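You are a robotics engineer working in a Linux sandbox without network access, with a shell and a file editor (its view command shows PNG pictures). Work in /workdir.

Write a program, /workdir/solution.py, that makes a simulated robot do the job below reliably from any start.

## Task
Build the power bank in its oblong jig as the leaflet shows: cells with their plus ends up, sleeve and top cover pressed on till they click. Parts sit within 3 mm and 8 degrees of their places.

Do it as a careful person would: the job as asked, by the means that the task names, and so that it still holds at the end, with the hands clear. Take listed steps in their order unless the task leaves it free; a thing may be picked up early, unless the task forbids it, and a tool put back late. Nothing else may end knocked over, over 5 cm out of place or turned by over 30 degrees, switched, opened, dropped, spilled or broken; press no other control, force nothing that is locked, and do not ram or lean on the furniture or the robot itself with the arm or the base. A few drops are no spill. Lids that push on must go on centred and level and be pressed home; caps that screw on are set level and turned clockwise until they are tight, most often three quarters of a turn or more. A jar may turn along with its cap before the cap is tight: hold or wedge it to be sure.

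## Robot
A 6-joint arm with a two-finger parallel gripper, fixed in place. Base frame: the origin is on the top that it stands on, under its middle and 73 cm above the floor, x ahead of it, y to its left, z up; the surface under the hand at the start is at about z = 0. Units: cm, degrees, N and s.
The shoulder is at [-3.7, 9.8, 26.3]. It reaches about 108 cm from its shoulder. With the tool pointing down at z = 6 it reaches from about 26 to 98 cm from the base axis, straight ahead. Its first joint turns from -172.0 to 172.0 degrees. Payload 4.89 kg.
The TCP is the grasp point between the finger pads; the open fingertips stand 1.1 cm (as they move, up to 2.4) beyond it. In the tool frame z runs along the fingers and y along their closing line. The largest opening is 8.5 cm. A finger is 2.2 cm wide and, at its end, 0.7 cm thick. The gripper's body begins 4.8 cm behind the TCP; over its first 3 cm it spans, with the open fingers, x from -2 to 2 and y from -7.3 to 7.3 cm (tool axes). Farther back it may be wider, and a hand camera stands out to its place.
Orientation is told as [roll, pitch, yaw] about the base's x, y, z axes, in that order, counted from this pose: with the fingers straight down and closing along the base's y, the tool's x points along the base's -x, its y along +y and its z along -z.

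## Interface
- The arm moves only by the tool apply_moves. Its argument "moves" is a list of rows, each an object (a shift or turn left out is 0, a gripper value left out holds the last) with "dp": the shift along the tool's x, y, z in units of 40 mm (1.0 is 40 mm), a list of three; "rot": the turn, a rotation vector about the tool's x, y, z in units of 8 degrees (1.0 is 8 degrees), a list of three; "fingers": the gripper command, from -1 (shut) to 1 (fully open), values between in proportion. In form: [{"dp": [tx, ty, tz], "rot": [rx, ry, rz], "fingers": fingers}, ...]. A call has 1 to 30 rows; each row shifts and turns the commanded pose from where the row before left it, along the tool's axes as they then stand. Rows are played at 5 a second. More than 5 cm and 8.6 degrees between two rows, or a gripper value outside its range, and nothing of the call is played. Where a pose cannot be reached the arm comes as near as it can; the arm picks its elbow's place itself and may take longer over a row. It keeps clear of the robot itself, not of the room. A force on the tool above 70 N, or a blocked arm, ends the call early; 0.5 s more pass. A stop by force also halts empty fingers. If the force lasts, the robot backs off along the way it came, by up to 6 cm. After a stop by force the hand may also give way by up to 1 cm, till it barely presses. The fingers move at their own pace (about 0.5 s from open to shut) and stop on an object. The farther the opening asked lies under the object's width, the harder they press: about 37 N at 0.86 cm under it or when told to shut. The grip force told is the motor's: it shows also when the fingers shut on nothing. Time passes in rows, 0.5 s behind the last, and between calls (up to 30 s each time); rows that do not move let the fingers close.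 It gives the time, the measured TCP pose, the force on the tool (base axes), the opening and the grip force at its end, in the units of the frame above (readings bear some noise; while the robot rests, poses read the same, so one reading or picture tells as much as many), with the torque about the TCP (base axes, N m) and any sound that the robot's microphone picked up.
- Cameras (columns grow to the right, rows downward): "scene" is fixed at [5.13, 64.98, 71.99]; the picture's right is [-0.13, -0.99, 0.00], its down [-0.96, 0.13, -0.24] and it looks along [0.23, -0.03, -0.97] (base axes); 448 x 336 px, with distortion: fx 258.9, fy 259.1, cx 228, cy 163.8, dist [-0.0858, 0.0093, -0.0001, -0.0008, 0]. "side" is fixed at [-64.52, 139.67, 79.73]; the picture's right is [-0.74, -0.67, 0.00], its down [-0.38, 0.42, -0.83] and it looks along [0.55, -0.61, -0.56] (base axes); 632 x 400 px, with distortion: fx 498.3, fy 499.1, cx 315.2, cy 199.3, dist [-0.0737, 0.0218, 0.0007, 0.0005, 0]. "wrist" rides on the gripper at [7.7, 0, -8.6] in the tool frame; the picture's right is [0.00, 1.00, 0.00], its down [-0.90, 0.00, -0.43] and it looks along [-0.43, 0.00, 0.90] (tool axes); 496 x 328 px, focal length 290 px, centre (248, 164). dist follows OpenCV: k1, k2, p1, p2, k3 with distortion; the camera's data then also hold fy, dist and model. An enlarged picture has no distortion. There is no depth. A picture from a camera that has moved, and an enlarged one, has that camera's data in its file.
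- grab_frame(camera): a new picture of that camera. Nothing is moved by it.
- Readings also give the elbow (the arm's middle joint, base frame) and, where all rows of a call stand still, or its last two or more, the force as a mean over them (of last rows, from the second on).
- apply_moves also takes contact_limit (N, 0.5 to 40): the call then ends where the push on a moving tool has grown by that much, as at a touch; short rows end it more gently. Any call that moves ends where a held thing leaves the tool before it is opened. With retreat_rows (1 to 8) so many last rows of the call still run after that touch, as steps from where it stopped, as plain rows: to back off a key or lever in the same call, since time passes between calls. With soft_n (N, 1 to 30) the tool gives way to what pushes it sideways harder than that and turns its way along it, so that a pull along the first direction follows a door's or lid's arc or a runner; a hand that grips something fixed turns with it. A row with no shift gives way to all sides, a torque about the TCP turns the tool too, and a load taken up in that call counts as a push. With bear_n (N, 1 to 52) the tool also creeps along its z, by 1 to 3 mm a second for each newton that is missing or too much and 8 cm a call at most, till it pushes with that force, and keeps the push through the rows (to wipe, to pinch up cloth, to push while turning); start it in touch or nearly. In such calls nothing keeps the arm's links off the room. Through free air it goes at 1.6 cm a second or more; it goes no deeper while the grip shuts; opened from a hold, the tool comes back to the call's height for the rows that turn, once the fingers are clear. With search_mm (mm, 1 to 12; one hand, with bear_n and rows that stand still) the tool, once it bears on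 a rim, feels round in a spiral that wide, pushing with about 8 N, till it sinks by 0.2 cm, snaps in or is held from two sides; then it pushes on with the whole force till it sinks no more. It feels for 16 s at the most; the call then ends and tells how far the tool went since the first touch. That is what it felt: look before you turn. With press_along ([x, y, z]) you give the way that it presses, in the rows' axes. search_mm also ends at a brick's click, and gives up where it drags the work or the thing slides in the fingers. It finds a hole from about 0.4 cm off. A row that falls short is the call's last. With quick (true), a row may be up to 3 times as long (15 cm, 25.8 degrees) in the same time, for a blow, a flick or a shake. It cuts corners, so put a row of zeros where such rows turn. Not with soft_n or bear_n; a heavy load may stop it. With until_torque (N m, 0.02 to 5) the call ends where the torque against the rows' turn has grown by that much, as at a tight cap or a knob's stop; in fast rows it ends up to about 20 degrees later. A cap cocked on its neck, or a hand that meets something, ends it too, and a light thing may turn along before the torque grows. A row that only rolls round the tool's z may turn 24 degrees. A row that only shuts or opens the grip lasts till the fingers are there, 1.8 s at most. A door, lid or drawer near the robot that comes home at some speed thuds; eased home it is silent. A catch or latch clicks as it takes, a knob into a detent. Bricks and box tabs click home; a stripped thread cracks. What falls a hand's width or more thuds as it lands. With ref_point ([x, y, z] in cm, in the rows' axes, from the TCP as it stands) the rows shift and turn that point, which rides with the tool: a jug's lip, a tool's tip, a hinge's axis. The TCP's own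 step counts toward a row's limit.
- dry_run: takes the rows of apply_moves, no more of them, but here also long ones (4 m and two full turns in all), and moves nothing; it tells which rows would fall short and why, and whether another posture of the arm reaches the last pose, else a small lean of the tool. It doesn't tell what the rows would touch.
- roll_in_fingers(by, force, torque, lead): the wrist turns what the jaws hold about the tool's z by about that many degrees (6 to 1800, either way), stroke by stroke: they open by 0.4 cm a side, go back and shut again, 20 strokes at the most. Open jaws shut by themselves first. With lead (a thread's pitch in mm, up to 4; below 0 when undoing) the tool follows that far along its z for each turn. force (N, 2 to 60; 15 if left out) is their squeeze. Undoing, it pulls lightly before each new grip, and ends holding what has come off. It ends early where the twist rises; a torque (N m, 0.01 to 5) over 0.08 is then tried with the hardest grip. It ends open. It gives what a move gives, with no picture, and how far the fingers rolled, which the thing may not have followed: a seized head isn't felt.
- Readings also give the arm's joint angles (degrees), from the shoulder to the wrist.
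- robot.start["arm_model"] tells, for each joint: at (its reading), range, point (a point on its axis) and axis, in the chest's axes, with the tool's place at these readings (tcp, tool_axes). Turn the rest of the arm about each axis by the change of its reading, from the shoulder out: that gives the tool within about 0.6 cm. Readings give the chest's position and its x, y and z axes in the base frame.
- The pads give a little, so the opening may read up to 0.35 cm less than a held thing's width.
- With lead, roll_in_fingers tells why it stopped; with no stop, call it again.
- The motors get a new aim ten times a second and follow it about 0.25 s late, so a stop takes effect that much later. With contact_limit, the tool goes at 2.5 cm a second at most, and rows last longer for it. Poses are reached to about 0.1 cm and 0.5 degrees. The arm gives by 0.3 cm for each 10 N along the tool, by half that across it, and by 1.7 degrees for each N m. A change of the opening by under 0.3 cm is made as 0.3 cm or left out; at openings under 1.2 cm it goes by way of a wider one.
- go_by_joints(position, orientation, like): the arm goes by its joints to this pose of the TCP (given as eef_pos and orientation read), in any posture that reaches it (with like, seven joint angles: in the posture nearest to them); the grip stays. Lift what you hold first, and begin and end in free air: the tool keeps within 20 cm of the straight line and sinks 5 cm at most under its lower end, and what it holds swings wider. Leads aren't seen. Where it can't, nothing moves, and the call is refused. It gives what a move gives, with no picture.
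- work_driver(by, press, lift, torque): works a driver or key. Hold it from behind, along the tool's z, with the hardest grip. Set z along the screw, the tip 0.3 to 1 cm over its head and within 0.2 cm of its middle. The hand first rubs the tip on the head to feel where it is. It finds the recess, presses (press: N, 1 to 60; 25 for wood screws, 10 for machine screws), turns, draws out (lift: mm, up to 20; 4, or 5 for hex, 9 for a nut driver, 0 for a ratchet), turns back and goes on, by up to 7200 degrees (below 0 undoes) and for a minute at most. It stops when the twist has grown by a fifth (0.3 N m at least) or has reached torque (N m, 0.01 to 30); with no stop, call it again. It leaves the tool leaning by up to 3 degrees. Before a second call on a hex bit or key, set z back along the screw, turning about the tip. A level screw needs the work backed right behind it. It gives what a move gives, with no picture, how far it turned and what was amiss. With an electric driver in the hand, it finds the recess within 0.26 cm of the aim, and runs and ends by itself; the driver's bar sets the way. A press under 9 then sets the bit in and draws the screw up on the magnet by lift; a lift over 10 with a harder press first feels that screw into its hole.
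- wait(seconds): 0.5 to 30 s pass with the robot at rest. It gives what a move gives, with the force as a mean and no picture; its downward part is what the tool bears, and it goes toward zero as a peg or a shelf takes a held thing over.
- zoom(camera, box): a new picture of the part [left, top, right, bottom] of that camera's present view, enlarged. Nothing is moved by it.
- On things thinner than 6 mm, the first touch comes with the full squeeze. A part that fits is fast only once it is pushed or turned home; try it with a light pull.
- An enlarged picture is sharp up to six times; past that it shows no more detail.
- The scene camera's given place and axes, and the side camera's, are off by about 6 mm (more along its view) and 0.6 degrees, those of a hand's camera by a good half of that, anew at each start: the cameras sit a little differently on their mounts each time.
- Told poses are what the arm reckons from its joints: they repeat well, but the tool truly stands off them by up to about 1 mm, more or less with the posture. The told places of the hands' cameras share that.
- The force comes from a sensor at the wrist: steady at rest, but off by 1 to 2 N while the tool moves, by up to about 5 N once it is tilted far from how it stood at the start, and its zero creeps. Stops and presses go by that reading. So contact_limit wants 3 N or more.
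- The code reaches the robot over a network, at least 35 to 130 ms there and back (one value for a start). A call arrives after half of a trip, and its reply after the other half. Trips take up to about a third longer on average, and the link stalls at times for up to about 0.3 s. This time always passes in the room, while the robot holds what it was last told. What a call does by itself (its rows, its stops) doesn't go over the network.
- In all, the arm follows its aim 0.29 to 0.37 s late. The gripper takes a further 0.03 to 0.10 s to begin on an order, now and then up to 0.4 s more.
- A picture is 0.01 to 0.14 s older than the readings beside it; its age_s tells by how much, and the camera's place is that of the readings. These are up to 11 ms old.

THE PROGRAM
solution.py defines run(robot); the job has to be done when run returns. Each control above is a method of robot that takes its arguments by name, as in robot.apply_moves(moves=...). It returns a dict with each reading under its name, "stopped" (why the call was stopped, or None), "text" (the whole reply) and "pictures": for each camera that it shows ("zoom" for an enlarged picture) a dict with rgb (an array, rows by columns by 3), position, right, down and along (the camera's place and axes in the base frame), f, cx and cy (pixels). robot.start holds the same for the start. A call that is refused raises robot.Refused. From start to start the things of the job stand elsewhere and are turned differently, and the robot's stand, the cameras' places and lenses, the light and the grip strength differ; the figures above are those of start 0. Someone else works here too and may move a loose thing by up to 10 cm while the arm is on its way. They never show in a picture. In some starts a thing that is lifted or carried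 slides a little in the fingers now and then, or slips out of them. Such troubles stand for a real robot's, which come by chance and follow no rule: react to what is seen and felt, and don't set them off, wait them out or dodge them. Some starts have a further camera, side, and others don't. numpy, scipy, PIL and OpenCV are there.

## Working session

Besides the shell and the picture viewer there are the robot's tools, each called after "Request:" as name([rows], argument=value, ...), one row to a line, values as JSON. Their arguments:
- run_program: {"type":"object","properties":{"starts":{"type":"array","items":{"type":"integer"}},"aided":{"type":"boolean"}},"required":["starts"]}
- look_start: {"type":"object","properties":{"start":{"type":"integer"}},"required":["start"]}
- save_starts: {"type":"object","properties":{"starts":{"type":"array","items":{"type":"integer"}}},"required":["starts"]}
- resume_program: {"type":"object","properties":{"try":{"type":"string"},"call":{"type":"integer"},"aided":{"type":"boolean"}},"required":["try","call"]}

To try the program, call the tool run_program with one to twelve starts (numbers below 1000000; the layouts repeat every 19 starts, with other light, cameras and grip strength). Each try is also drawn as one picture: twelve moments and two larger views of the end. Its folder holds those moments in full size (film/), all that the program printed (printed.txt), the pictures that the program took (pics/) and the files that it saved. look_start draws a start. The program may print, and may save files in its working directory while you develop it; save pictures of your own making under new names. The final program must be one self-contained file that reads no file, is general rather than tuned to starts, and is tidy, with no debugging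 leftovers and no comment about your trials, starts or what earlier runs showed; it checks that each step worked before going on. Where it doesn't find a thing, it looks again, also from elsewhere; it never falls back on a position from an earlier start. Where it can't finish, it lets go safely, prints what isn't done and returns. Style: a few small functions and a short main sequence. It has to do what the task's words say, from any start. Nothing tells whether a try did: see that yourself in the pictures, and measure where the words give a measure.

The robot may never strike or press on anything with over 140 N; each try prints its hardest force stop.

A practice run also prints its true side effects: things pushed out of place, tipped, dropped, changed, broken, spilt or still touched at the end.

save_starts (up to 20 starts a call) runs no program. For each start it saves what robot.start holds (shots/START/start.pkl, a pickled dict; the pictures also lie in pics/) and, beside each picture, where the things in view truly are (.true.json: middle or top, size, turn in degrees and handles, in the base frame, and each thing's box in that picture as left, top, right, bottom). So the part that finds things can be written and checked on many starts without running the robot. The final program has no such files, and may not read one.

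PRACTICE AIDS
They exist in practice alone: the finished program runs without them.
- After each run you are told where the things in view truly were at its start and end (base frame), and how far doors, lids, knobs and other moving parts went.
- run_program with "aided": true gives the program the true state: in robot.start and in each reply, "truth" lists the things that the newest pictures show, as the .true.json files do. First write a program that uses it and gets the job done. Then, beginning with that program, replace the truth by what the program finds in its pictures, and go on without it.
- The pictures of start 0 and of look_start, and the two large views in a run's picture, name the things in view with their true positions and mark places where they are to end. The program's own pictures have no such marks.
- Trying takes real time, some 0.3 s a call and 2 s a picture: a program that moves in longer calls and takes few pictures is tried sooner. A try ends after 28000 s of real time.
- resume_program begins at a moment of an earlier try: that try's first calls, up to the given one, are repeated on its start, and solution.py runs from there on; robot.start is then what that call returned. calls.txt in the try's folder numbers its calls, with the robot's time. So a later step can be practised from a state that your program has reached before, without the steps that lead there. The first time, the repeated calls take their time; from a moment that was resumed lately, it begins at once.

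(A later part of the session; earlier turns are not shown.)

```bash
cd /workdir && sleep 2; sed -n 480,900p solution.py
```

```text
        count = int(8 * max(norm(steps[:, :3], axis=1).max() / 3, norm(steps[:, 3:], axis=1).max() / 7,
                            abs(b - a).max() / 64)) + 1
        way += list(np.linspace(a, b, count + 1)[1:])
    return way


def drawn_in(T):
    """T, and then T shifted farther and farther towards the arm or away from it."""
    inward = np.r_[SHOULDER[:2] - T[:2, 3], 0]
    return (pose(share * inward) @ T for share in np.r_[0:0.4:0.02, -0.02:-0.4:-0.02])


def above(T, height):
    """A posture with the tool at least so high over T, drawn in as far as the reach asks, or None."""
    postures = map(joints, drawn_in(raised(T, max(0, height - T[2, 3]))))
    return next((q for q in postures if q is not None), None)


# ------------------------------------------------------------------ moving over the bench and looking at it

class Room:
    """The points that the arm has to keep clear of."""

    def __init__(self, points):
        self.points = np.r_[points, [[0, 0, -99]]]
        self.tree = cKDTree(self.points)

    def gap(self, T, opening, load=None):
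        """How far the arm at a tool pose keeps from everything; load is a held part and its pose in the tool."""
        q = joints(T)
        if q is None:
            return -9
        line = links(q)[1]
        spine = np.linspace(line[:-1], line[1:], 8)
        near = apply(inv(T), self.points[self.tree.query_ball_point(apply(T, -3 * UP), 18)])
        gaps = [(np.minimum(self.tree.query(spine)[0], spine[..., 2]) - LINK_RADII).min(),
                apply(T, BODY)[:, 2].min() - 0.5, distance(hand(opening), near).min(initial=9)]
        if load:
            gaps.append(distance(load.part.solids, apply(inv(load.T), near)).min(initial=9))
        return min(gaps)


class Bench:
    """What is known of the bench. The pose of a held thing is kept in the tool frame."""

    def __init__(self, robot):
        self.robot, self.arm, self.mount = robot, Arm(robot), CAMERA
        self.lens = robot.start['pictures']['wrist']
        self.stack, self.loose, self.held = [], [], None
        self.fixtures = self.furniture = np.zeros((0, 3))
        self.spots, self.doubted, self.tried = [], [], []

    def room(self, *without):
        things = [thing for thing in self.stack + self.loose if thing not in without]
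        return Room(np.concatenate([self.furniture] + [thing.points() for thing in things]))

    def todo(self):
        return [step for step in LEAFLET if all(thing.step is not step for thing in self.stack)]

    def missing(self):
        """The parts whose whereabouts are not known."""
        parts = [step.part for step in self.todo()]
        for thing in self.loose:
            parts.remove(thing.part)
        return parts

    def doubt(self, thing, why):
        """Strikes a thing off the loose ones, and gives the trouble to raise."""
        self.loose.remove(thing)
        self.doubted.append(thing)
        return Trouble(f'the {thing.part.name} {why}')

    def seat(self, step):
        """The pose in which a step's part is to end."""
        jig, base = self.stack[0], next(thing for thing in self.stack if thing.part is step.base)
        yaw = heading(base.T[:3, 0]) + 180 * (base.T[:3, 0] @ jig.T[:3, 0] < 0)
        return pose((*base.T[:2, 3], jig.T[2, 3] + step.z), yaw) @ pose((step.x, step.y, 0))

    def summit(self):
        return max(thing.points()[:, 2].max() for thing in self.stack)

    def over_jig(self, X, margin=0):
        """Which points lie over the jig's pocket."""
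        return np.all(abs(apply(inv(self.stack[0].T), X)[..., :2]) - margin < (4.5, 3.5), axis=-1)

    def screens(self, thing):
        return [(t.part.solids, t.T) for t in self.stack + self.loose
                if t is not thing and norm(t.middle() - thing.middle()) < 14]

    def travel(self, goal):
        """Goes to a tool pose, as high over the bench as the things on the way ask."""
        arm, room = self.arm, self.room()
        ends = [(T[:2, 3], room.gap(T, arm.opening, self.held)) for T in (arm.T, goal)]
        hanging = np.r_[skin(fingers(arm.opening)), self.held.points() if self.held else BODY]
        margin = 5 if self.held and self.held.part is SLEEVE else 2.5

        def pinch(T):
            """How much nearer than the margin the arm comes to anything; infinite where it is too near."""
            gap, fair = room.gap(T, arm.opening, self.held), min(gap + norm(T[:2, 3] - at) / 4 for at, gap in ends)
            floor = min(8, *(apply(end, hanging)[:, 2].min() + norm((T - end)[:2, 3]) for end in (arm.T, goal)))
            if gap < min(0.5, fair) - 0.2 or apply(T, hanging)[:, 2].min() < floor - 0.5:
                return np.inf
            return max(0, min(margin, fair) - 0.2 - gap)

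        best, least = None, np.inf
        for height in (0, 11, 14, 17, 19, 21, 24, 28, 34, 42, 52):
            stops = [arm.q, above(arm.T, height), above(goal, height), joints(goal)]
            if height / 30 < least and all(q is not None for q in stops):
                way = [links(q)[0] for q in sweep(stops)]
                cost = height / 30 + sum(map(pinch, way[1:]))
                if cost < least:
                    best, least = way, cost
        if best is None:
            raise Trouble('there is no free way')
        if not arm.play(best + [goal]):
            raise Trouble('the arm was stopped on its way')

    def snap(self, target, size):
        """An enlarged picture of a point and so much round it."""
        X = apply(inv(self.arm.T @ self.mount), target)
        f, whole = self.lens['f'], np.array(self.lens['rgb'].shape[1::-1])
        half = whole / 2 * np.clip(f * size / X[2] / whole[1], 1 / 6, 1)
        centre = np.clip(X[:2] / X[2] * f + whole / 2, half, whole - half)
        return View(self.zoom(np.r_[centre - half, centre + half]), self)

    def zoom(self, frame):
        return self.robot.zoom(camera='wrist', box=[int(round(side)) for side in frame])['pictures']['zoom']

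    def overview(self, T):
        """Goes to a pose and takes the camera's whole view, pieced together at twice the size."""
        self.travel(T)
        self.arm.rest()
        whole = self.robot.grab_frame(camera='wrist')['pictures']['wrist']
        height, width = whole['rgb'].shape[:2]
        rgb = cv2.resize(whole['rgb'], None, fx=2, fy=2).astype(np.float32)
        for x, y in itertools.product((0, width), (0, height)):
            tile, region = self.zoom(np.array([x, y, x + width, y + height]) / 2)['rgb'], rgb[y:y + height, x:x + width]
            tile = tile.astype(np.float32) + 25
            region[:] = tile * cv2.GaussianBlur(region + 25, (0, 0), 6) / cv2.GaussianBlur(tile, (0, 0), 6) - 25
        return View({**whole, 'rgb': rgb, **{key: 2 * whole[key] for key in ('f', 'cx', 'cy')}}, self)

    def view(self, T, target, size):
        self.travel(T)
        self.arm.rest()
        return self.snap(target, size)

    def two_views(self, thing, margin=1):
        """Pictures of a thing from two sides."""
        room, views, target = self.room(), [], thing.middle()
        screens, X, options = self.screens(thing), thing.points()[::5], []
        for bearing, slant, way in itertools.product(range(0, 360, 30), (28, 45), (24, 32)):
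            T = vantage(target, bearing, slant, way)
            if room.gap(T, self.arm.opening) > 2:
                eye = (T @ CAMERA)[:3, 3]
                covered = [hidden(solids, apply(inv(P), X), apply(inv(P), eye)) for solids, P in screens]
                cost = slant + 2 * way + 300 * np.any(covered, axis=0).mean() - 100 * thing.facing(2, eye)
                options.append((bearing, T, cost))
        taken = None
        for _ in range(2):
            if not options:
                raise Trouble(f'the {thing.part.name} cannot be seen from close by')
            taken, T, _ = min(options, key=lambda o: o[2] + 0.3 * abs(joints(o[1]) - self.arm.q).max()
                              + (0 if taken is None else 100 * abs(np.cos(np.radians(o[0] - taken)))))
            views.append(self.view(T, target, thing.size + margin))
        return views

    def locate(self, thing):
        """Looks at a thing from close by and corrects its pose. Tells whether it is there."""
        views = self.two_views(thing)
        seen = refine(self, thing, views) > SEEN
        if seen:
            right_way_round(thing, views)
        return seen


def refine(bench, thing, views, spread=(0.2, 0.2, 0.2, 2, 2, 2)):
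    """Fits a thing to some views; it counts as level unless they show otherwise. Gives the share of edges that show."""
    solids, screens, axes = thing.part.solids, bench.screens(thing), pose(thing.middle())
    narrow, wide = (fit(solids, views, thing.T, np.multiply(scale, spread), screens, axes) for scale in (0.3, 1))
    T, support = wide if wide[1] > narrow[1] + 0.03 else narrow
    if thing.part in ROUND:
        T = pose(T[:3, 3], heading(T[:3, 2]), angle(T[:3, 2], UP))
    level = Thing(thing.part, T).turned(squared(T))
    if norm(between(level, T)[3:]) < 25 / thing.size:
        T, support = fit(solids, views, level, (0.05, 0.05, 0.05, 0, 0, 0.5), screens, axes)
    if support > SEEN:
        thing.T = T
    return support


def search(bench, thing, views):
    """Tries a thing in all attitudes round its middle, the likely ones first, and takes the one that fits best."""
    solids, screens, fits = thing.part.solids, bench.screens(thing), []

    def attempt(guess, spread):
        T, support = fit(solids, views, guess, spread, screens, pose(apply(guess, thing.centre)))
        points = sum(len(visible_edges(view, solids, T, screens)[0]) for view in views)
        fits.append(((support - 0.5) * points * (apply(T, thing.skin)[:, 2].min() > -0.5), support, T))
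        fits.sort(key=lambda entry: -entry[0])

    attempt(thing.T, (0.3, 0.3, 0.3, 5, 5, 5))
    for tilt in (0, 90, 180, 30, 150, 60, 120):
        spins = (0,) if thing.part in ROUND or tilt % 180 == 0 else (0, 90) if tilt == 90 else (0, 45, 90, 135)
        for yaw, spin in itertools.product(range(0, 360 if tilt % 90 else 180, 30), spins):
            attempt(thing.turned(pose(yaw=yaw, pitch=tilt) @ pose(yaw=spin)), (0.7, 0.7, 0.5, 10, 10, 10))
        if tilt != 0 and fits[0][1] > 0.8:
            break
    for _, _, T in fits[:3]:
        for flip in (pose(), pose(yaw=180), pose(pitch=180), pose(roll=180)):
            attempt(Thing(thing.part, T).turned(T @ flip), (0.2, 0.2, 0.2, 3, 3, 3))
    _, support, thing.T = fits[0]
    return support


def vantage(target, bearing, slant, way):
    """The tool pose from which the camera sees a point, clear of the fingers, from so far away."""
    sight = pose(CAMERA[:3, 3], pitch=-17) @ pose(way * UP)
    return pose(target, bearing, -slant) @ DOWN @ inv(sight)


def calibrate(bench, jig):
    """Finds how the camera sits on the hand, and where the jig is, from views all round the jig."""
    screws = np.array([[s.x, s.y, s.high] for s in JIG.solids[3:]])
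    room, sightings, facing = bench.room(), [], heading(jig.T[:2, 3] - SHOULDER[:2])
    for turn, slant, way, aside in ((-130, 15, 28, 0), (-90, 45, 30, 9), (-45, 5, 36, -12), (0, 50, 26, 0),
                                    (0, 20, 42, 16), (45, 10, 26, -7), (90, 40, 36, -12), (130, 20, 30, 9)):
        T = vantage(jig.middle(), facing + turn, slant, way) @ pose((0, aside, 0))
        if room.gap(T, OPEN) > 2:
            view = bench.view(T, jig.middle(), 16)
            seen, support = fit(JIG.solids, [view], jig.T, (0.4, 0.4, 0.3, 0.5, 0.5, 1.5), bench.screens(jig))
            if support > SEEN:
                sightings.append((view, view.project(apply(seen, screws))))
    if len(sightings) < 4:
        raise Trouble('the jig cannot be seen well enough')

    def misses(d):
        X = apply(jig.T @ pose(d[6:9], d[9]), screws)
        off = [(view.project(X, view.tool @ CAMERA @ twist(d[:6])) - uv) * 30 / view.f for view, uv in sightings]
        return np.r_[np.ravel(off), 0.02 * d[:6], 0.5 * X[0, 2] - 0.55]

    d = least_squares(misses, np.zeros(10), loss='soft_l1', f_scale=0.02).x
    bench.mount, jig.T = CAMERA @ twist(d[:6]), jig.T @ pose(d[6:9], d[9])


# ------------------------------------------------------------------ finding things

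class Chart:
    """The edges that some views show, laid out on level planes round a point."""

    def __init__(self, views, centre, reach, step):
        self.views, self.step, self.layers = [(view, view.clear()) for view in views], step, {}
        self.grid = np.moveaxis(np.mgrid[-reach:reach:step, -reach:reach:step], 0, 2) + centre[:2]

    def layer(self, z):
        """The edge at each place, as the two parts of a complex number with twice its angle."""
        if z not in self.layers:
            X, total, count = np.dstack([self.grid, np.full(self.grid.shape[:2], z)]), 0, 0.3
            for view, clear in self.views:
                uv = view.project(X).astype(np.float32)
                image, valid = view.sample(uv), cv2.remap(clear, uv, None, cv2.INTER_NEAREST)
                edge = ((cv2.Sobel(image, -1, 1, 0) - 1j * cv2.Sobel(image, -1, 0, 1)) ** 2).sum(2)
                total, count = total + valid * edge / (abs(edge) + 0.3), count + valid
            self.layers[z] = [np.pad(part / count, 60).astype(np.float32) for part in (total.real, total.imag)]
        return self.layers[z]

    def match(self, part, attitude, yaws):
        """For each place how well the part's edges fit there, and at which yaw they fit best."""
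        eye = apply(inv(attitude), 1000 * UP)
        X, D = edges(part.solids, eye, 0.6)
        keep = ~hidden(part.solids, X, eye) & (abs(D @ attitude[2, :3]) < 0.5)
        X, D = apply(attitude, X[keep]), D[keep] @ attitude[:3, :3].T
        size, best, best_yaw = len(self.grid), -1, 0
        for yaw in yaws:
            turn, score = np.exp(1j * np.radians(yaw)), np.zeros((size, size), np.float32)
            for at, edge, z in zip(X @ [1, 1j, 0] * turn / self.step, (D @ [1, 1j, 0] * turn) ** 2 / len(X), X[:, 2]):
                row, column = 60 + round(at.real), 60 + round(at.imag)
                for plane, weight in zip(self.layer(round(z * 5) / 5), (edge.real, edge.imag)):
                    cv2.scaleAdd(plane[row:row + size, column:column + size], weight, score, score)
            best, best_yaw = np.maximum(best, score), np.where(score > best, yaw, best_yaw)
        return best, best_yaw

    def candidates(self, part, attitude, yaws, count):
        score, yaw = self.match(part, attitude, yaws)
        tops = np.argwhere((score == cv2.dilate(score, np.ones((9, 9)))) & (score > 0.15))
        tops = sorted(map(tuple, tops), key=lambda at: -score[at])[:count]
        return [(score[at], pose((*self.grid[at], 0), yaw[at]) @ attitude) for at in tops]


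def likeness(thing, views):
    """How near the colour on top of a thing is to that of its part, from 0 to 1."""
    solids, middle = thing.part.solids, thing.middle()
    X = thing.skin[~hidden(solids, thing.skin + 0.05 * thing.T[2, :3], thing.centre + 1000 * thing.T[2, :3])]
    X = apply(thing.T, X[distance(solids, X + 0.05 * thing.T[2, :3]) > 0.03])
    tints = [view.tints(middle + (X - middle) * [0.8, 0.8, 1], []) for view in views]
    tints = [np.median(t, axis=0) for t in tints if len(t) > 0.9 * max(map(len, tints))]
    if not tints:
        return 0
    return np.exp(-norm((np.median(tints, axis=0) - thing.part.tints) / [0.5, 0.5, 0.9], axis=1).min() ** 2)


def find_jig(bench):
    """Rises and looks all round for the jig, from one place after another."""
    bench.arm.grip(0)
    high = above(bench.arm.T, 46)
    bench.travel(links(high)[0])
    for swing, turn in itertools.product((0, -12, 12), (0, -55, -110, -165, 55, 110)):
        view = bench.overview(links(np.r_[high[0] + swing, high[1:5], turn])[0])
        for score, guess in Chart([view], view.T[:3, 3], 75, 0.3).candidates(JIG, np.eye(4), range(0, 180, 5), 2):
            if score > 0.3:
                close = bench.snap(guess[:3, 3], 18)
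                T, support = fit(JIG.solids, [close], guess, (0.5, 0.5, 0.5, 0, 0, 3))
                if support > 0.65:
                    return Thing(JIG, T)
    raise Trouble('the jig is not to be seen')


def survey(bench, aside=0):
    """Pairs of views, steep and flat, in all directions from high over the jig or beside it."""
    centre = apply(bench.stack[0].T, np.array([aside, 0, 0]))
    facing, pairs = heading(centre - SHOULDER), []
    bench.arm.grip(0)
    for turn, lean in itertools.product(range(-150, 151, 60), (10, 40)):
        for T in drawn_in(pose(centre + 68 * UP, facing + turn, -lean) @ DOWN @ pose(HAND * UP)):
            places = [T @ pose((0, y, 0)) for y in (-4, 4)]
            if all(joints(place) is not None for place in places):
                pairs.append([bench.overview(place) for place in places])
                break
    return pairs


def steep(pairs):
    return [view for pair in pairs for view in pair if view.tool[2, 2] < -0.9]


def stereo(pair):
    """The points on edges that two views from side by side both show."""
    left, right = pair
    base = right.T[:3, 3] - left.T[:3, 3]
    down = np.cross(left.T[:3, 2], base)
    axes = np.array([u / norm(u) for u in (base, down, np.cross(base, down))])
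    row, column = np.mgrid[:left.image.shape[0], -200:left.image.shape[1]]
    rays = np.dstack([column - left.centre[0], row - left.centre[1], np.full(row.shape, left.f)]) @ axes
    uvs = [view.project(view.T[:3, 3] + rays).astype(np.float32) for view in pair]
    images = [np.clip((view.sample(uv) - 3.2) * 100, 0, 255).astype(np.uint8) for view, uv in zip(pair, uvs)]
    matcher = cv2.StereoSGBM_create(16, 192, 5, 400, 2400, 1, 31, 15, 150, 1, cv2.STEREO_SGBM_MODE_SGBM_3WAY)
    shift = matcher.compute(*images) / 16
    there = np.dstack([column + 200 - shift, row]).astype(np.float32)
    uvs[1] = cv2.remap(uvs[1], there, None, cv2.INTER_LINEAR)
    clear = [cv2.remap(view.clear(), uv, None, cv2.INTER_NEAREST) > 0 for view, uv in zip(pair, uvs)]
    a, b = (cv2.Sobel(view.sample(uv), -1, 1, 0) for view, uv in zip(pair, uvs))
    alike = cv2.blur((2 * a * b).sum(2), (9, 9)) > 0.8 * cv2.blur((a * a + b * b).sum(2), (9, 9))
    sure = (shift > 16) & clear[0] & clear[1] & alike & (abs(a).max(2) > 0.25)
    X = left.T[:3, 3] + rays[sure] * (norm(base) / shift[sure])[:, None]
    return X - np.median(np.r_[0, X[abs(X[:, 2]) < 0.7, 2]]) * UP


def relief(bench, pairs):
    """Points on all that stands on the bench."""
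    X = np.concatenate([stereo(pair) for pair in pairs])
    X = X[(X[:, 2] > 0.65) & (norm(X[:, :2] - bench.stack[0].T[:2, 3], axis=1) < 70)]
    X = X[(X[:, 2] < 14) | (norm(X[:, :2] - SHOULDER[:2], axis=1) > 28)]
    cubes, counts = np.unique(np.rint(X / [0.6, 0.6, 0.4]), axis=0, return_counts=True)
    X = cubes[counts > 2] * [0.6, 0.6, 0.4]
    return X[cKDTree(X).query_ball_point(X, 1.2 + X[:, 2] / 6, return_length=True) > 3 + X[:, 2]]


def apart(X, things, gap):
    """Those points that keep a gap from some things."""
    for thing in things:
        X = X[distance(thing.part.solids, apply(inv(thing.T), X)) > gap]
    return X


def map_furniture(bench, X):
    """Notes what stands on the bench beside the fixtures and the known things, as columns of points."""
    X = apart(X, bench.stack + bench.loose, 1.3)
    X = X[~bench.over_jig(X, 1.5)]
    X = X[np.argsort(-X[:, 2])]
    X = X[np.unique(X[:, :2], axis=0, return_index=True)[1]]
    columns = [X[X[:, 2] > down] - down * UP for down in np.arange(0, 60, 1.5)]
    bench.furniture = np.concatenate([bench.fixtures] + columns)


def within_reach(X):
    return abs(norm(X[..., :2] - SHOULDER[:2], axis=-1) - 68) < 40


def kinds(parts):
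    return {part.name: part for part in parts}.values()


def attitudes(part):
    """The ways in which a part may lie, each with the yaws that look different."""
    thing = Thing(part, np.eye(4))
    yield np.eye(4), [0] if part in ROUND else range(0, 180, 5)
    if part in (PLATE, BOARD):
        yield pose(UP), range(0, 180, 5)
    if part is SLEEVE:
        yield thing.resting(pose(roll=90)), range(0, 180, 5)


def trust(bench, thing):
    """Falls from 1 with each time that a part was wrongly taken to lie here."""
    return 0.7 ** sum(t.part is thing.part and norm(t.middle() - thing.middle()) < 2 for t in bench.doubted)


def admit(bench, thing, views):
    """Counts a thing to the loose ones if close views show its edges and its colour.

    The bar is higher for the cover, since the bare sleeve has the same outline."""
    score = max(refine(bench, thing, views) for _ in range(2)) * likeness(thing, views) ** 0.5
    if score > (0.78 if thing.part is COVER else 0.64):
        right_way_round(thing, views)
        bench.loose.append(thing)


def take_stock(bench, pairs):
    """Looks for the missing parts in the ways in which parts are laid out, at doubtful places also from close by."""
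    views = steep(pairs)
    chart, found = Chart(views, bench.stack[0].T[:3, 3], 52, 0.2), []
    for part in kinds(bench.missing()):
```

```bash
cd /workdir && sleep 2; sed -n 900,1400p solution.py
```

```text
    for part in kinds(bench.missing()):
        for attitude, yaws in attitudes(part):
            for score, T in chart.candidates(part, attitude, yaws, 20):
                thing = Thing(part, T)
                if len(apart(T[None, :3, 3] + UP / 2, bench.stack, 0.3)) and within_reach(T[:3, 3]):
                    found.append((score * likeness(thing, views) * trust(bench, thing), thing))
    for score, thing in sorted(found, key=lambda entry: -entry[0]):
        alone = all(norm((thing.middle() - t.middle())[:2]) > 1.5 for t in bench.stack + bench.loose)
        if score > 0.2 and thing.part in bench.missing() and alone:
            refine(bench, thing, views, (0.3, 0.3, 0.3, 5, 5, 3))
            if score > 0.45:
                bench.loose.append(thing)
            else:
                with suppress(Trouble):
                    admit(bench, thing, bench.two_views(thing))
    bench.fixtures = apart(bench.fixtures, bench.loose, 1.3)


def novelties(bench, X, trace):
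    """The middles of clumps of points that belong to nothing known; big ones near a trace come first."""
    X = apart(X[(X[:, 2] < 20) & within_reach(X)], bench.stack + bench.loose, 0.6)
    X = X[cKDTree(bench.fixtures).query(X)[0] > 1 + X[:, 2] / 20]
    labels = fclusterdata(X, 2.5, 'distance') if len(X) > 1 else np.zeros(len(X), int)
    clumps = [X[labels == label] for label in set(labels) if sum(labels == label) > 3]
    clumps.sort(key=lambda clump: (15 + norm((clump.mean(0) - trace)[:2])) ** 2 / len(clump))
    return [clump.mean(0) for clump in clumps[:4]]


def look_in_seat(bench):
    """Looks whether the next part, if it is missing, has fallen into its place."""
    step = bench.todo()[0]
    if step.part in bench.missing():
        thing = Thing(step.part, bench.seat(step))
        admit(bench, thing, bench.two_views(thing))


def find_strays(bench, middles, views):
    """Looks whether missing parts lie, in any way, round some points: first from afar, then from close by."""
    guesses = []
    for middle, part in itertools.product(middles, kinds(bench.missing())):
        near = sorted(views, key=lambda view: angle(middle - view.T[:3, 3], view.T[:3, 2] - 0.2 * view.T[:3, 1]))[:4]
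        thing = Thing(part, pose(middle - Thing(part, pose()).centre))
        guesses.append((search(bench, thing, near) * likeness(thing, near) ** 0.5 * trust(bench, thing), thing))
        if guesses[-1][0] > 0.8 and len(bench.missing()) == 1:
            break
    for score, thing in sorted(guesses, key=lambda entry: -entry[0]):
        alone = all(norm(thing.middle() - t.middle()) > 1.2 for t in bench.loose)
        if score > 0.4 and thing.part in bench.missing() and alone:
            with suppress(Trouble):
                close = bench.two_views(thing, 3)
                search(bench, thing, close)
                admit(bench, thing, close)


def look_again(bench, aside):
    """Surveys the bench anew, and finds the parts that are no longer where they were."""
    trace, pairs = bench.arm.T[:3, 3], survey(bench, aside)
    views, X = [view for pair in pairs for view in pair], relief(bench, pairs)
    bench.loose = [thing for thing in bench.loose if refine(bench, thing, steep(pairs)) > SEEN]
    map_furniture(bench, X)
    look_in_seat(bench)
    find_strays(bench, novelties(bench, X, trace), views)
    take_stock(bench, pairs)
    map_furniture(bench, X)
    if bench.missing():
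        bench.doubted = []


def face_leaflet(bench):
    """Turns the jig's pose so that its y points to the leaflet, and fences off the walls and signs at the back."""
    jig, tall = bench.stack[0], bench.furniture[bench.furniture[:, 2] > 14]
    if not len(tall):
        raise Trouble('the leaflet is not to be seen')
    if np.median(apply(inv(jig.T), tall)[:, 1]) < 0:
        jig.T = jig.T @ pose(yaw=180)
    back = np.percentile(apply(inv(jig.T), tall)[:, 1], 90) + 2
    fence = [lattice([x], [back - np.clip(abs(x) - 30, 0, 13)], range(0, 80, 2)) for x in range(-80, 80, 2)]
    bench.fixtures = apply(jig.T, np.concatenate(fence))
    bench.furniture = np.r_[bench.furniture, bench.fixtures]


def get_to_know(bench):
    """Finds the jig, the parts and the free places between them."""
    jig = find_jig(bench)
    bench.stack.append(jig)
    pairs = survey(bench)
    map_furniture(bench, relief(bench, pairs))
    face_leaflet(bench)
    calibrate(bench, jig)
    take_stock(bench, pairs)
    map_furniture(bench, relief(bench, pairs))
    rests = [apply(thing.T, skin([REST])) for thing in bench.loose if thing.part is PLATE]
    bench.fixtures = np.concatenate([bench.furniture] + rests)
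    corners = np.concatenate([jig.points()] + [thing.middle()[None] for thing in bench.loose])
    sides = ConvexHull(corners[:, :2]).equations
    grid = apply(jig.T, lattice(range(-40, 41, 2), range(-24, 25, 2), [0])) * [1, 1, 0]
    bench.spots = [at for at in grid if (sides @ [*at[:2], 1]).max() < -1 and 40 < norm((at - SHOULDER)[:2]) < 85]


# ------------------------------------------------------------------ handling

Grasp = namedtuple('Grasp', 'width T cost')
LEEWAY = 0.9
LEANS = range(-60, 61, 5)


def grasps(thing, leans):
    """Ways to grip a thing as it lies, with the tool's pose in the thing's own frame."""
    floor = thing.points()[:, 2].min() + 0.08
    for rank, grip in enumerate(thing.part.grips):
        for yaw, over in itertools.product(grip.yaws, (0, 90, 180, 270)):
            frame = pose(grip.height * UP, yaw, over)
            if over:
                frame = pose(max(grip.height, 1.45 * (thing.part in ROUND)) * UP, yaw, over) @ pose(-0.6 * UP)
            _, askew, upright, height = (thing.T @ frame)[2]
            rise = max(0, 0.05 + abs(askew) * (grip.width / 2 + 1.2) - height)
            if upright > 0.7 and abs(askew) < 0.6 and rise < 0.33:
                frame = frame @ pose(rise * UP)
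                for lean in leans:
                    slope, _, _, height = (thing.T @ frame @ pose(pitch=lean) @ DOWN)[2]
                    aside = np.sign(slope) * np.clip(1.1 - max(0, height - floor) / (abs(slope) + 1e-6), 0, 1.1)
                    T = frame @ pose(pitch=lean) @ DOWN @ pose((aside * (abs(slope) > 0.1), 0, -tip(grip.width)))
                    yield Grasp(grip.width, T, 0.5 * rank + abs(lean) / 20)


def ease(room, T, width):
    """The cost of bringing the open hand to a pose along its fingers; infinite where it is not free."""
    corners = apply(T, np.array([[x, y * width / 2, tip(width)] for x in (-1.1, 1.1) for y in (-1, 1)]))
    gap = 1.5 if T[2, 2] < -0.2 and corners[:, 2].min() > -0.3 else 0
    for back, spare in ((0, LEEWAY), (2, LEEWAY), (4.5, LEEWAY), (0, 0)):
        gap = gap and min(gap, room.gap(T @ pose(-back * UP), min(OPEN, width + spare)))
        if gap < 0.04:
            return np.inf
    return abs(joints(T)[5]) / 400 + 4 * abs(T[2, 1]) + 8 * max(0, T[2, 2] + 0.42) - gap


def plan(bench, room, thing, goals, leans):
    """The easiest grasp that can take a thing to one of some poses, with that pose, or None."""
    picks = []
    for grasp in grasps(thing, leans):
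        T = thing.T @ grasp.T
        tries = sum(norm(between(T, tried) / [1.5, 1.5, 1.5, 20, 20, 20]) < 1 for tried in bench.tried)
        if tries < 3:
            picks.append((grasp.cost + 3 * tries + ease(room, T, grasp.width), grasp))
    best, least, cheapest = None, np.inf, sorted(goals, key=lambda entry: entry[0])
    for cost, grasp in sorted(picks, key=lambda entry: entry[0]):
        for extra, goal in cheapest:
            if cost + extra - 1.3 < least:
                total = cost + extra + ease(room, goal @ grasp.T, grasp.width)
                if total < least:
                    best, least = (grasp, goal), total
    return best


def pick(bench, thing, grasp):
    """Grips a thing, after a last look at it, and lifts it."""
    arm = bench.arm
    bench.tried.append(thing.T @ grasp.T)
    arm.grip(grasp.width + LEEWAY)
    bench.travel(thing.T @ grasp.T @ pose(-4.5 * UP))
    arm.settle(thing.T @ grasp.T @ pose(-3.5 * UP))
    view, axes = bench.snap(thing.middle(), thing.size), pose(thing.middle())
    T, support = fit(thing.part.solids, [view], thing.T, (0.1, 0.1, 0, 0, 0, 1), bench.screens(thing), axes)
    if support < SEEN or norm(between(thing.T, T)[:3]) > 0.3:
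        raise Trouble(f'the {thing.part.name} is no longer where it was')
    arm.line(thing.T @ grasp.T, contact_limit=6)
    if norm(between(thing.T @ grasp.T, arm.T)[:3]) > 0.35:
        raise Trouble(f'the fingers met something on their way to the {thing.part.name}')
    arm.grip(grasp.width - 0.6 if thing.part is PLATE else 0)
    if abs(arm.opening - grasp.width) > 0.3:
        raise bench.doubt(thing, 'is not between the fingers')
    bench.loose.remove(thing)
    lift = 2 + (max(0, bench.summit() - thing.points()[:, 2].min()) if bench.over_jig(thing.middle()) else 0)
    bench.held, arm.load, thing.T = thing, arm.opening, inv(arm.T) @ thing.T
    if not arm.line(raised(arm.aim, lift)):
        raise Trouble(f'the {thing.part.name} did not come up')


def check_hold(bench):
    """Sees how the held thing sits in the fingers. Tells whether it has stayed about as it was."""
    arm, thing = bench.arm, bench.held
    arm.rest()
    solids, views = thing.part.solids, [bench.snap(apply(arm.T, thing.middle()), thing.size + 1)]
    fits = [fit(solids, views, arm.T @ thing.T, (0.1, 0.05, 0.1, 0.5, 1.5, 0.5), axes=arm.T)]
    for slide, turn in itertools.product((0, 0.7, 2), (0, -15, 15, -30, 30)) if fits[0][1] < 0.8 else ():
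        guess = arm.T @ pose(slide * UP, pitch=turn) @ thing.T
        T, support = fit(solids, views, guess, (0.3, 0.05, 0.4, 0.5, 6, 1), axes=arm.T)
        fits.append((T, support - 0.15))
    T, support = max(fits, key=lambda entry: entry[1])
    if support < 0.5:
        raise Trouble(f'the {thing.part.name} has slid in the fingers')
    moved, thing.T = between(arm.T @ thing.T, T), inv(arm.T) @ T
    return norm(moved[:3]) < 0.6 and norm(moved[3:]) < 4


def let_go(bench):
    """Opens the hand and draws it back. Gives the thing that it held."""
    arm, thing = bench.arm, bench.held
    arm.grip(arm.opening + LEEWAY)
    if thing:
        thing.T, bench.held = arm.T @ thing.T, None
        bench.loose.append(thing)
    back = arm.aim @ pose(-4.5 * UP)
    for _ in range(3):
        if arm.line(back):
            break
    return thing


def bring(bench, goal, height):
    """Brings the held thing so high over a pose."""
    for _ in range(3):
        bench.travel(raised(goal, height) @ inv(bench.held.T))
        if check_hold(bench):
            return
    raise Trouble(f'the {bench.held.part.name} keeps sliding in the fingers')


def lower(bench, goal, height, force):
    """Lowers the held thing from a height until it touches. Tells how far over a pose it has stopped."""
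    arm, thing = bench.arm, bench.held
    arm.settle(raised(goal, height) @ inv(thing.T))
    arm.line(raised(goal, -0.5 if force else 0) @ inv(thing.T), step=0.3, contact_limit=force or 6)
    return (arm.T @ thing.T)[2, 3] - goal[2, 3]


def press(bench):
    """Pushes the held thing down until it clicks."""
    arm = bench.arm
    arm.rest()
    start = arm.force[2]
    for _ in range(25):
        if arm.snapped or arm.force[2] - start > 40 or not arm.play([raised(arm.aim, -0.15)]):
            break
    arm.line(raised(arm.aim, arm.T[2, 3] - arm.aim[2, 3]))
    return arm.snapped


def free_places(bench, thing, attitude):
    """Poses on free spots for a thing in some attitude, with costs. Lying, it is best put with its top to the arm."""
    tree, T = bench.room(thing).tree, thing.resting(attitude)
    radius, spots = norm(apply(T, thing.skin)[:, :2], axis=1).max(), []
    for at in bench.spots:
        gap = tree.query(at + UP)[0] - radius
        if gap > 0.8 and norm((at - bench.stack[0].middle())[:2]) > 13:
            spots.append((norm(at - thing.middle()) / 50 - min(gap, 8) / 4, at))
    spots.sort(key=lambda spot: spot[0])
    places = [(cost, pose(at, yaw) @ T) for cost, at in spots[:24:2] for yaw in range(0, 360, 30)]
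    return [(cost + P[:2, 2] @ (P[:3, 3] - SHOULDER)[:2] / 20, P) for cost, P in places]


def rearrange(bench, thing):
    """Moves a thing to a free spot, upright or else as far turned up as can be. Tells whether there is a way.

    A flat thing that is set down on its edge at a slant comes to rest upright."""
    flat = thing.part not in ROUND + (SLEEVE,)
    tilts = [tilt for tilt in ((25, 50, 70, 90) if flat else (90,)) if tilt < angle(thing.T[:3, 2], UP) - 25]
    slants = [[pose(pitch=tilt) @ pose(yaw=yaw) for yaw in range(0, 360, 90)] for tilt in tilts]
    for choices in [[np.eye(4)], *slants, [squared(thing.T)]]:
        places = [place for attitude in choices for place in free_places(bench, thing, attitude)]
        found = plan(bench, bench.room(thing), thing, places, LEANS)
        if found:
            pick(bench, thing, found[0])
            bring(bench, found[1], 2.5)
            lower(bench, found[1], 1, 4)
            let_go(bench)
            return True
    return False


def make_way(bench, thing):
    """Moves a neighbour that keeps the hand from a thing. Tells whether there is one."""
    near = sorted((t for t in bench.loose if t is not thing), key=lambda t: norm(t.middle() - thing.middle()))[:3]
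    for count in range(1, len(near) + 1):
        if plan(bench, bench.room(thing, *near[:count]), thing, [(0, thing.T)], LEANS):
            return any(bench.locate(t) and rearrange(bench, t) for t in near[count - 1::-1])
    return False


def drag(bench, thing):
    """Draws a thing that cannot be gripped into the open, under the shut fingertips. Tells whether there is a way."""
    arm, room, X = bench.arm, bench.room(thing), thing.points()
    top, facing = np.r_[thing.middle()[:2], X[:, 2].max()], heading(thing.middle() - SHOULDER)
    touches = [pose(top, facing + turn, -lean) @ pose((1.1, 0, tip(0)), flip) @ DOWN for turn, lean, flip
               in itertools.product(range(-60, 61, 10), range(10, 61, 5), (0, 180))]
    T = min(touches, key=lambda T: ease(room, T, 0) + T[2, 2])
    shifts = [apply(pose(yaw=course), np.array([way, 0, 0])) for course in range(0, 360, 15) for way in (5, 9)]
    shifts = [shift for shift in shifts if all(room.gap(pose(k * shift) @ T, 0) > 0.5
              and room.tree.query(X + k * shift)[0].min() > 0.6 for k in (0.3, 0.6, 1))]
    if ease(room, T, 0) == np.inf or not shifts:
        return False
    shift = min(shifts, key=lambda s: norm((top + s - SHOULDER)[:2]) - min(room.tree.query(top + s)[0], 12))
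    arm.grip(0)
    bench.travel(T @ pose(-3 * UP))
    arm.settle(raised(T, 0.8))
    arm.line(raised(arm.aim, -1.5), step=0.3, contact_limit=5)
    arm.line(raised(arm.aim, -0.2))
    arm.line(pose(shift) @ arm.aim, step=0.5)
    arm.line(raised(arm.aim, 2))
    thing.T = pose(shift) @ thing.T
    return True


# ------------------------------------------------------------------ the job

def seats(bench, step):
    """Poses in which the part may be let go, with their costs. Between its neighbours a cell slides home by itself."""
    drops = {CELL.name: (0, 1.25), PLATE.name: (0, 0.35)}.get(step.part.name, (0,))
    return [(drop, raised(bench.seat(step), drop) @ pose(yaw=yaw)) for drop in drops for yaw in step.yaws]


def check_caps(bench):
    """Makes sure that the lens and the push cap are still on their stems."""
    views = bench.two_views(next(thing for thing in bench.stack if thing.part is BOARD))
    for thing in [thing for thing in bench.stack if thing.part in (LENS, PUSHER)]:
        if refine(bench, thing, views) < SEEN or norm((thing.T - bench.seat(thing.step))[:3, 3]) > 0.4:
            bench.stack.remove(thing)
            raise Trouble(f'the {thing.part.name} has come off')


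def choose(bench, step):
    """The loose thing to use for a step: one that lies on the jig, or else the nearest that can be taken as it is."""
    things = [thing for thing in bench.loose if thing.part is step.part]
    if not things:
        raise Trouble(f'the {step.part.name} is not to be seen')
    things.sort(key=lambda thing: norm(thing.middle() - bench.stack[0].middle()))
    for thing in things:
        if bench.over_jig(thing.middle()) or plan(bench, bench.room(thing), thing, seats(bench, step)[::3], (0,)):
            return thing
    return things[0]


def fetch(bench, step):
    """Takes up a step's part, first moving it or what is in the way if need be. Gives the pose to bring it to."""
    goals = seats(bench, step)
    for _ in range(7):
        thing, seated = choose(bench, step), Thing(step.part, goals[-1][1])
        if step.part in CLICKING and not bench.over_jig(thing.middle()):
            check_caps(bench)
        if not bench.locate(thing):
            raise bench.doubt(thing, 'is no longer where it was')
        for leans in [(0,)] if step.part in CLICKING else [(0,), range(-15, 16, 5)]:
            found = plan(bench, bench.room(thing), thing, goals, leans)
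            if found:
                pick(bench, thing, found[0])
                return found[1]
        if not plan(bench, bench.room(thing), seated, goals, (0,)):
            if not make_way(bench, seated):
                raise Trouble('the hand cannot get to the jig')
        elif not (rearrange(bench, thing) or make_way(bench, thing) or drag(bench, thing)):
            raise bench.doubt(thing, 'cannot be gripped')
    raise Trouble(f'the {step.part.name} cannot be brought to its place')


def put_in(bench, step, goal):
    """Lowers the held part into its place, presses it on if it has to click, and lets go."""
    arm, dropping = bench.arm, goal[2, 3] > bench.seat(step)[2, 3] + 1
    height = bench.summit() + 0.5 - goal[2, 3]
    for _ in range(3):
        bring(bench, goal, height + 1.5)
        short = height - 0.3
        for _ in range(2):
            short = lower(bench, goal, short + 0.3, 0 if dropping else 4 if step.part in ROUND else 6)
            if (short < 0.4 and press(bench)) if step.part in CLICKING else short < 0.3:
                thing = let_go(bench)
                thing.T = raised(thing.T, bench.seat(step)[2, 3] - thing.T[2, 3])
                return
        arm.line(raised(arm.aim, height + 1.5 - short), step=1)
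    raise Trouble(f'the {step.part.name} does not go in')


def check_seat(bench, step):
    """Looks whether the step's part sits in its place, and if so counts it to the stack."""
    place = bench.seat(step)
    thing = next((t for t in bench.loose if t.part is step.part and norm((t.T - place)[:3, 3]) < 1), None)
    if thing is None:
        return False
    seen = bench.locate(thing)
    miss = min((between(place @ pose(yaw=yaw), thing.T) for yaw in step.yaws), key=norm)
    fits = seen and norm(miss[:2]) < 0.35 and abs(miss[2]) < 0.25 and norm(miss[3:5]) < 6 and abs(miss[5]) < 8
    done = bench.arm.snapped if step.part in CLICKING else fits
    if done:
        bench.loose.remove(thing)
        bench.stack.append(thing)
        thing.step, bench.tried, bench.arm.snapped = step, [], False
    return done


def free_hand(bench):
    """Puts down what the hand still holds, on a free spot if it can, and draws the hand back."""
    arm, thing, room = bench.arm, bench.held, bench.room()
    with suppress(Trouble):
        arm.rest()
    if arm.load:
        places = free_places(bench, thing, squared(arm.T @ thing.T))
        places.sort(key=lambda place: place[0] + ease(room, place[1] @ inv(thing.T), arm.load))
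        for _, goal in places[:1]:
            with suppress(Trouble):
                bench.travel(raised(goal, 4) @ inv(thing.T))
    if arm.load:
        with suppress(Trouble):
            arm.line(raised(arm.aim, -0.5 - apply(arm.T, thing.points())[:, 2].min()), step=0.3, contact_limit=4)
    if not arm.load:
        bench.held = None
    if arm.T[2, 3] < 20 or arm.load:
        let_go(bench)


def install(bench, step):
    if not check_seat(bench, step):
        put_in(bench, step, fetch(bench, step))
        if not check_seat(bench, step):
            raise Trouble(f'the {step.part.name} does not sit in its place')


def build(bench):
    """Builds in part after part. After any trouble it looks over the bench again, from one place after another."""
    setbacks, places, astray = Counter(), itertools.cycle((0, 0, 10, -10)), False
    while bench.todo():
        step = bench.todo()[0]
        try:
            if astray:
                look_again(bench, next(places))
            install(bench, step)
            astray = False
        except (Trouble, bench.robot.Refused) as trouble:
            free_hand(bench)
            setbacks[LEAFLET.index(step)] += 1
            astray = True
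            if max(setbacks.values()) > 12:
                raise trouble


def run(robot):
    bench = Bench(robot)
    try:
        get_to_know(bench)
        build(bench)
        bench.travel(links(above(bench.arm.T, 35))[0])
        print('The power bank is built.')
    except (Trouble, robot.Refused) as trouble:
        print(f'Stopped because {trouble}. Not built in: {", ".join(step.part.name for step in bench.todo())}.')
```

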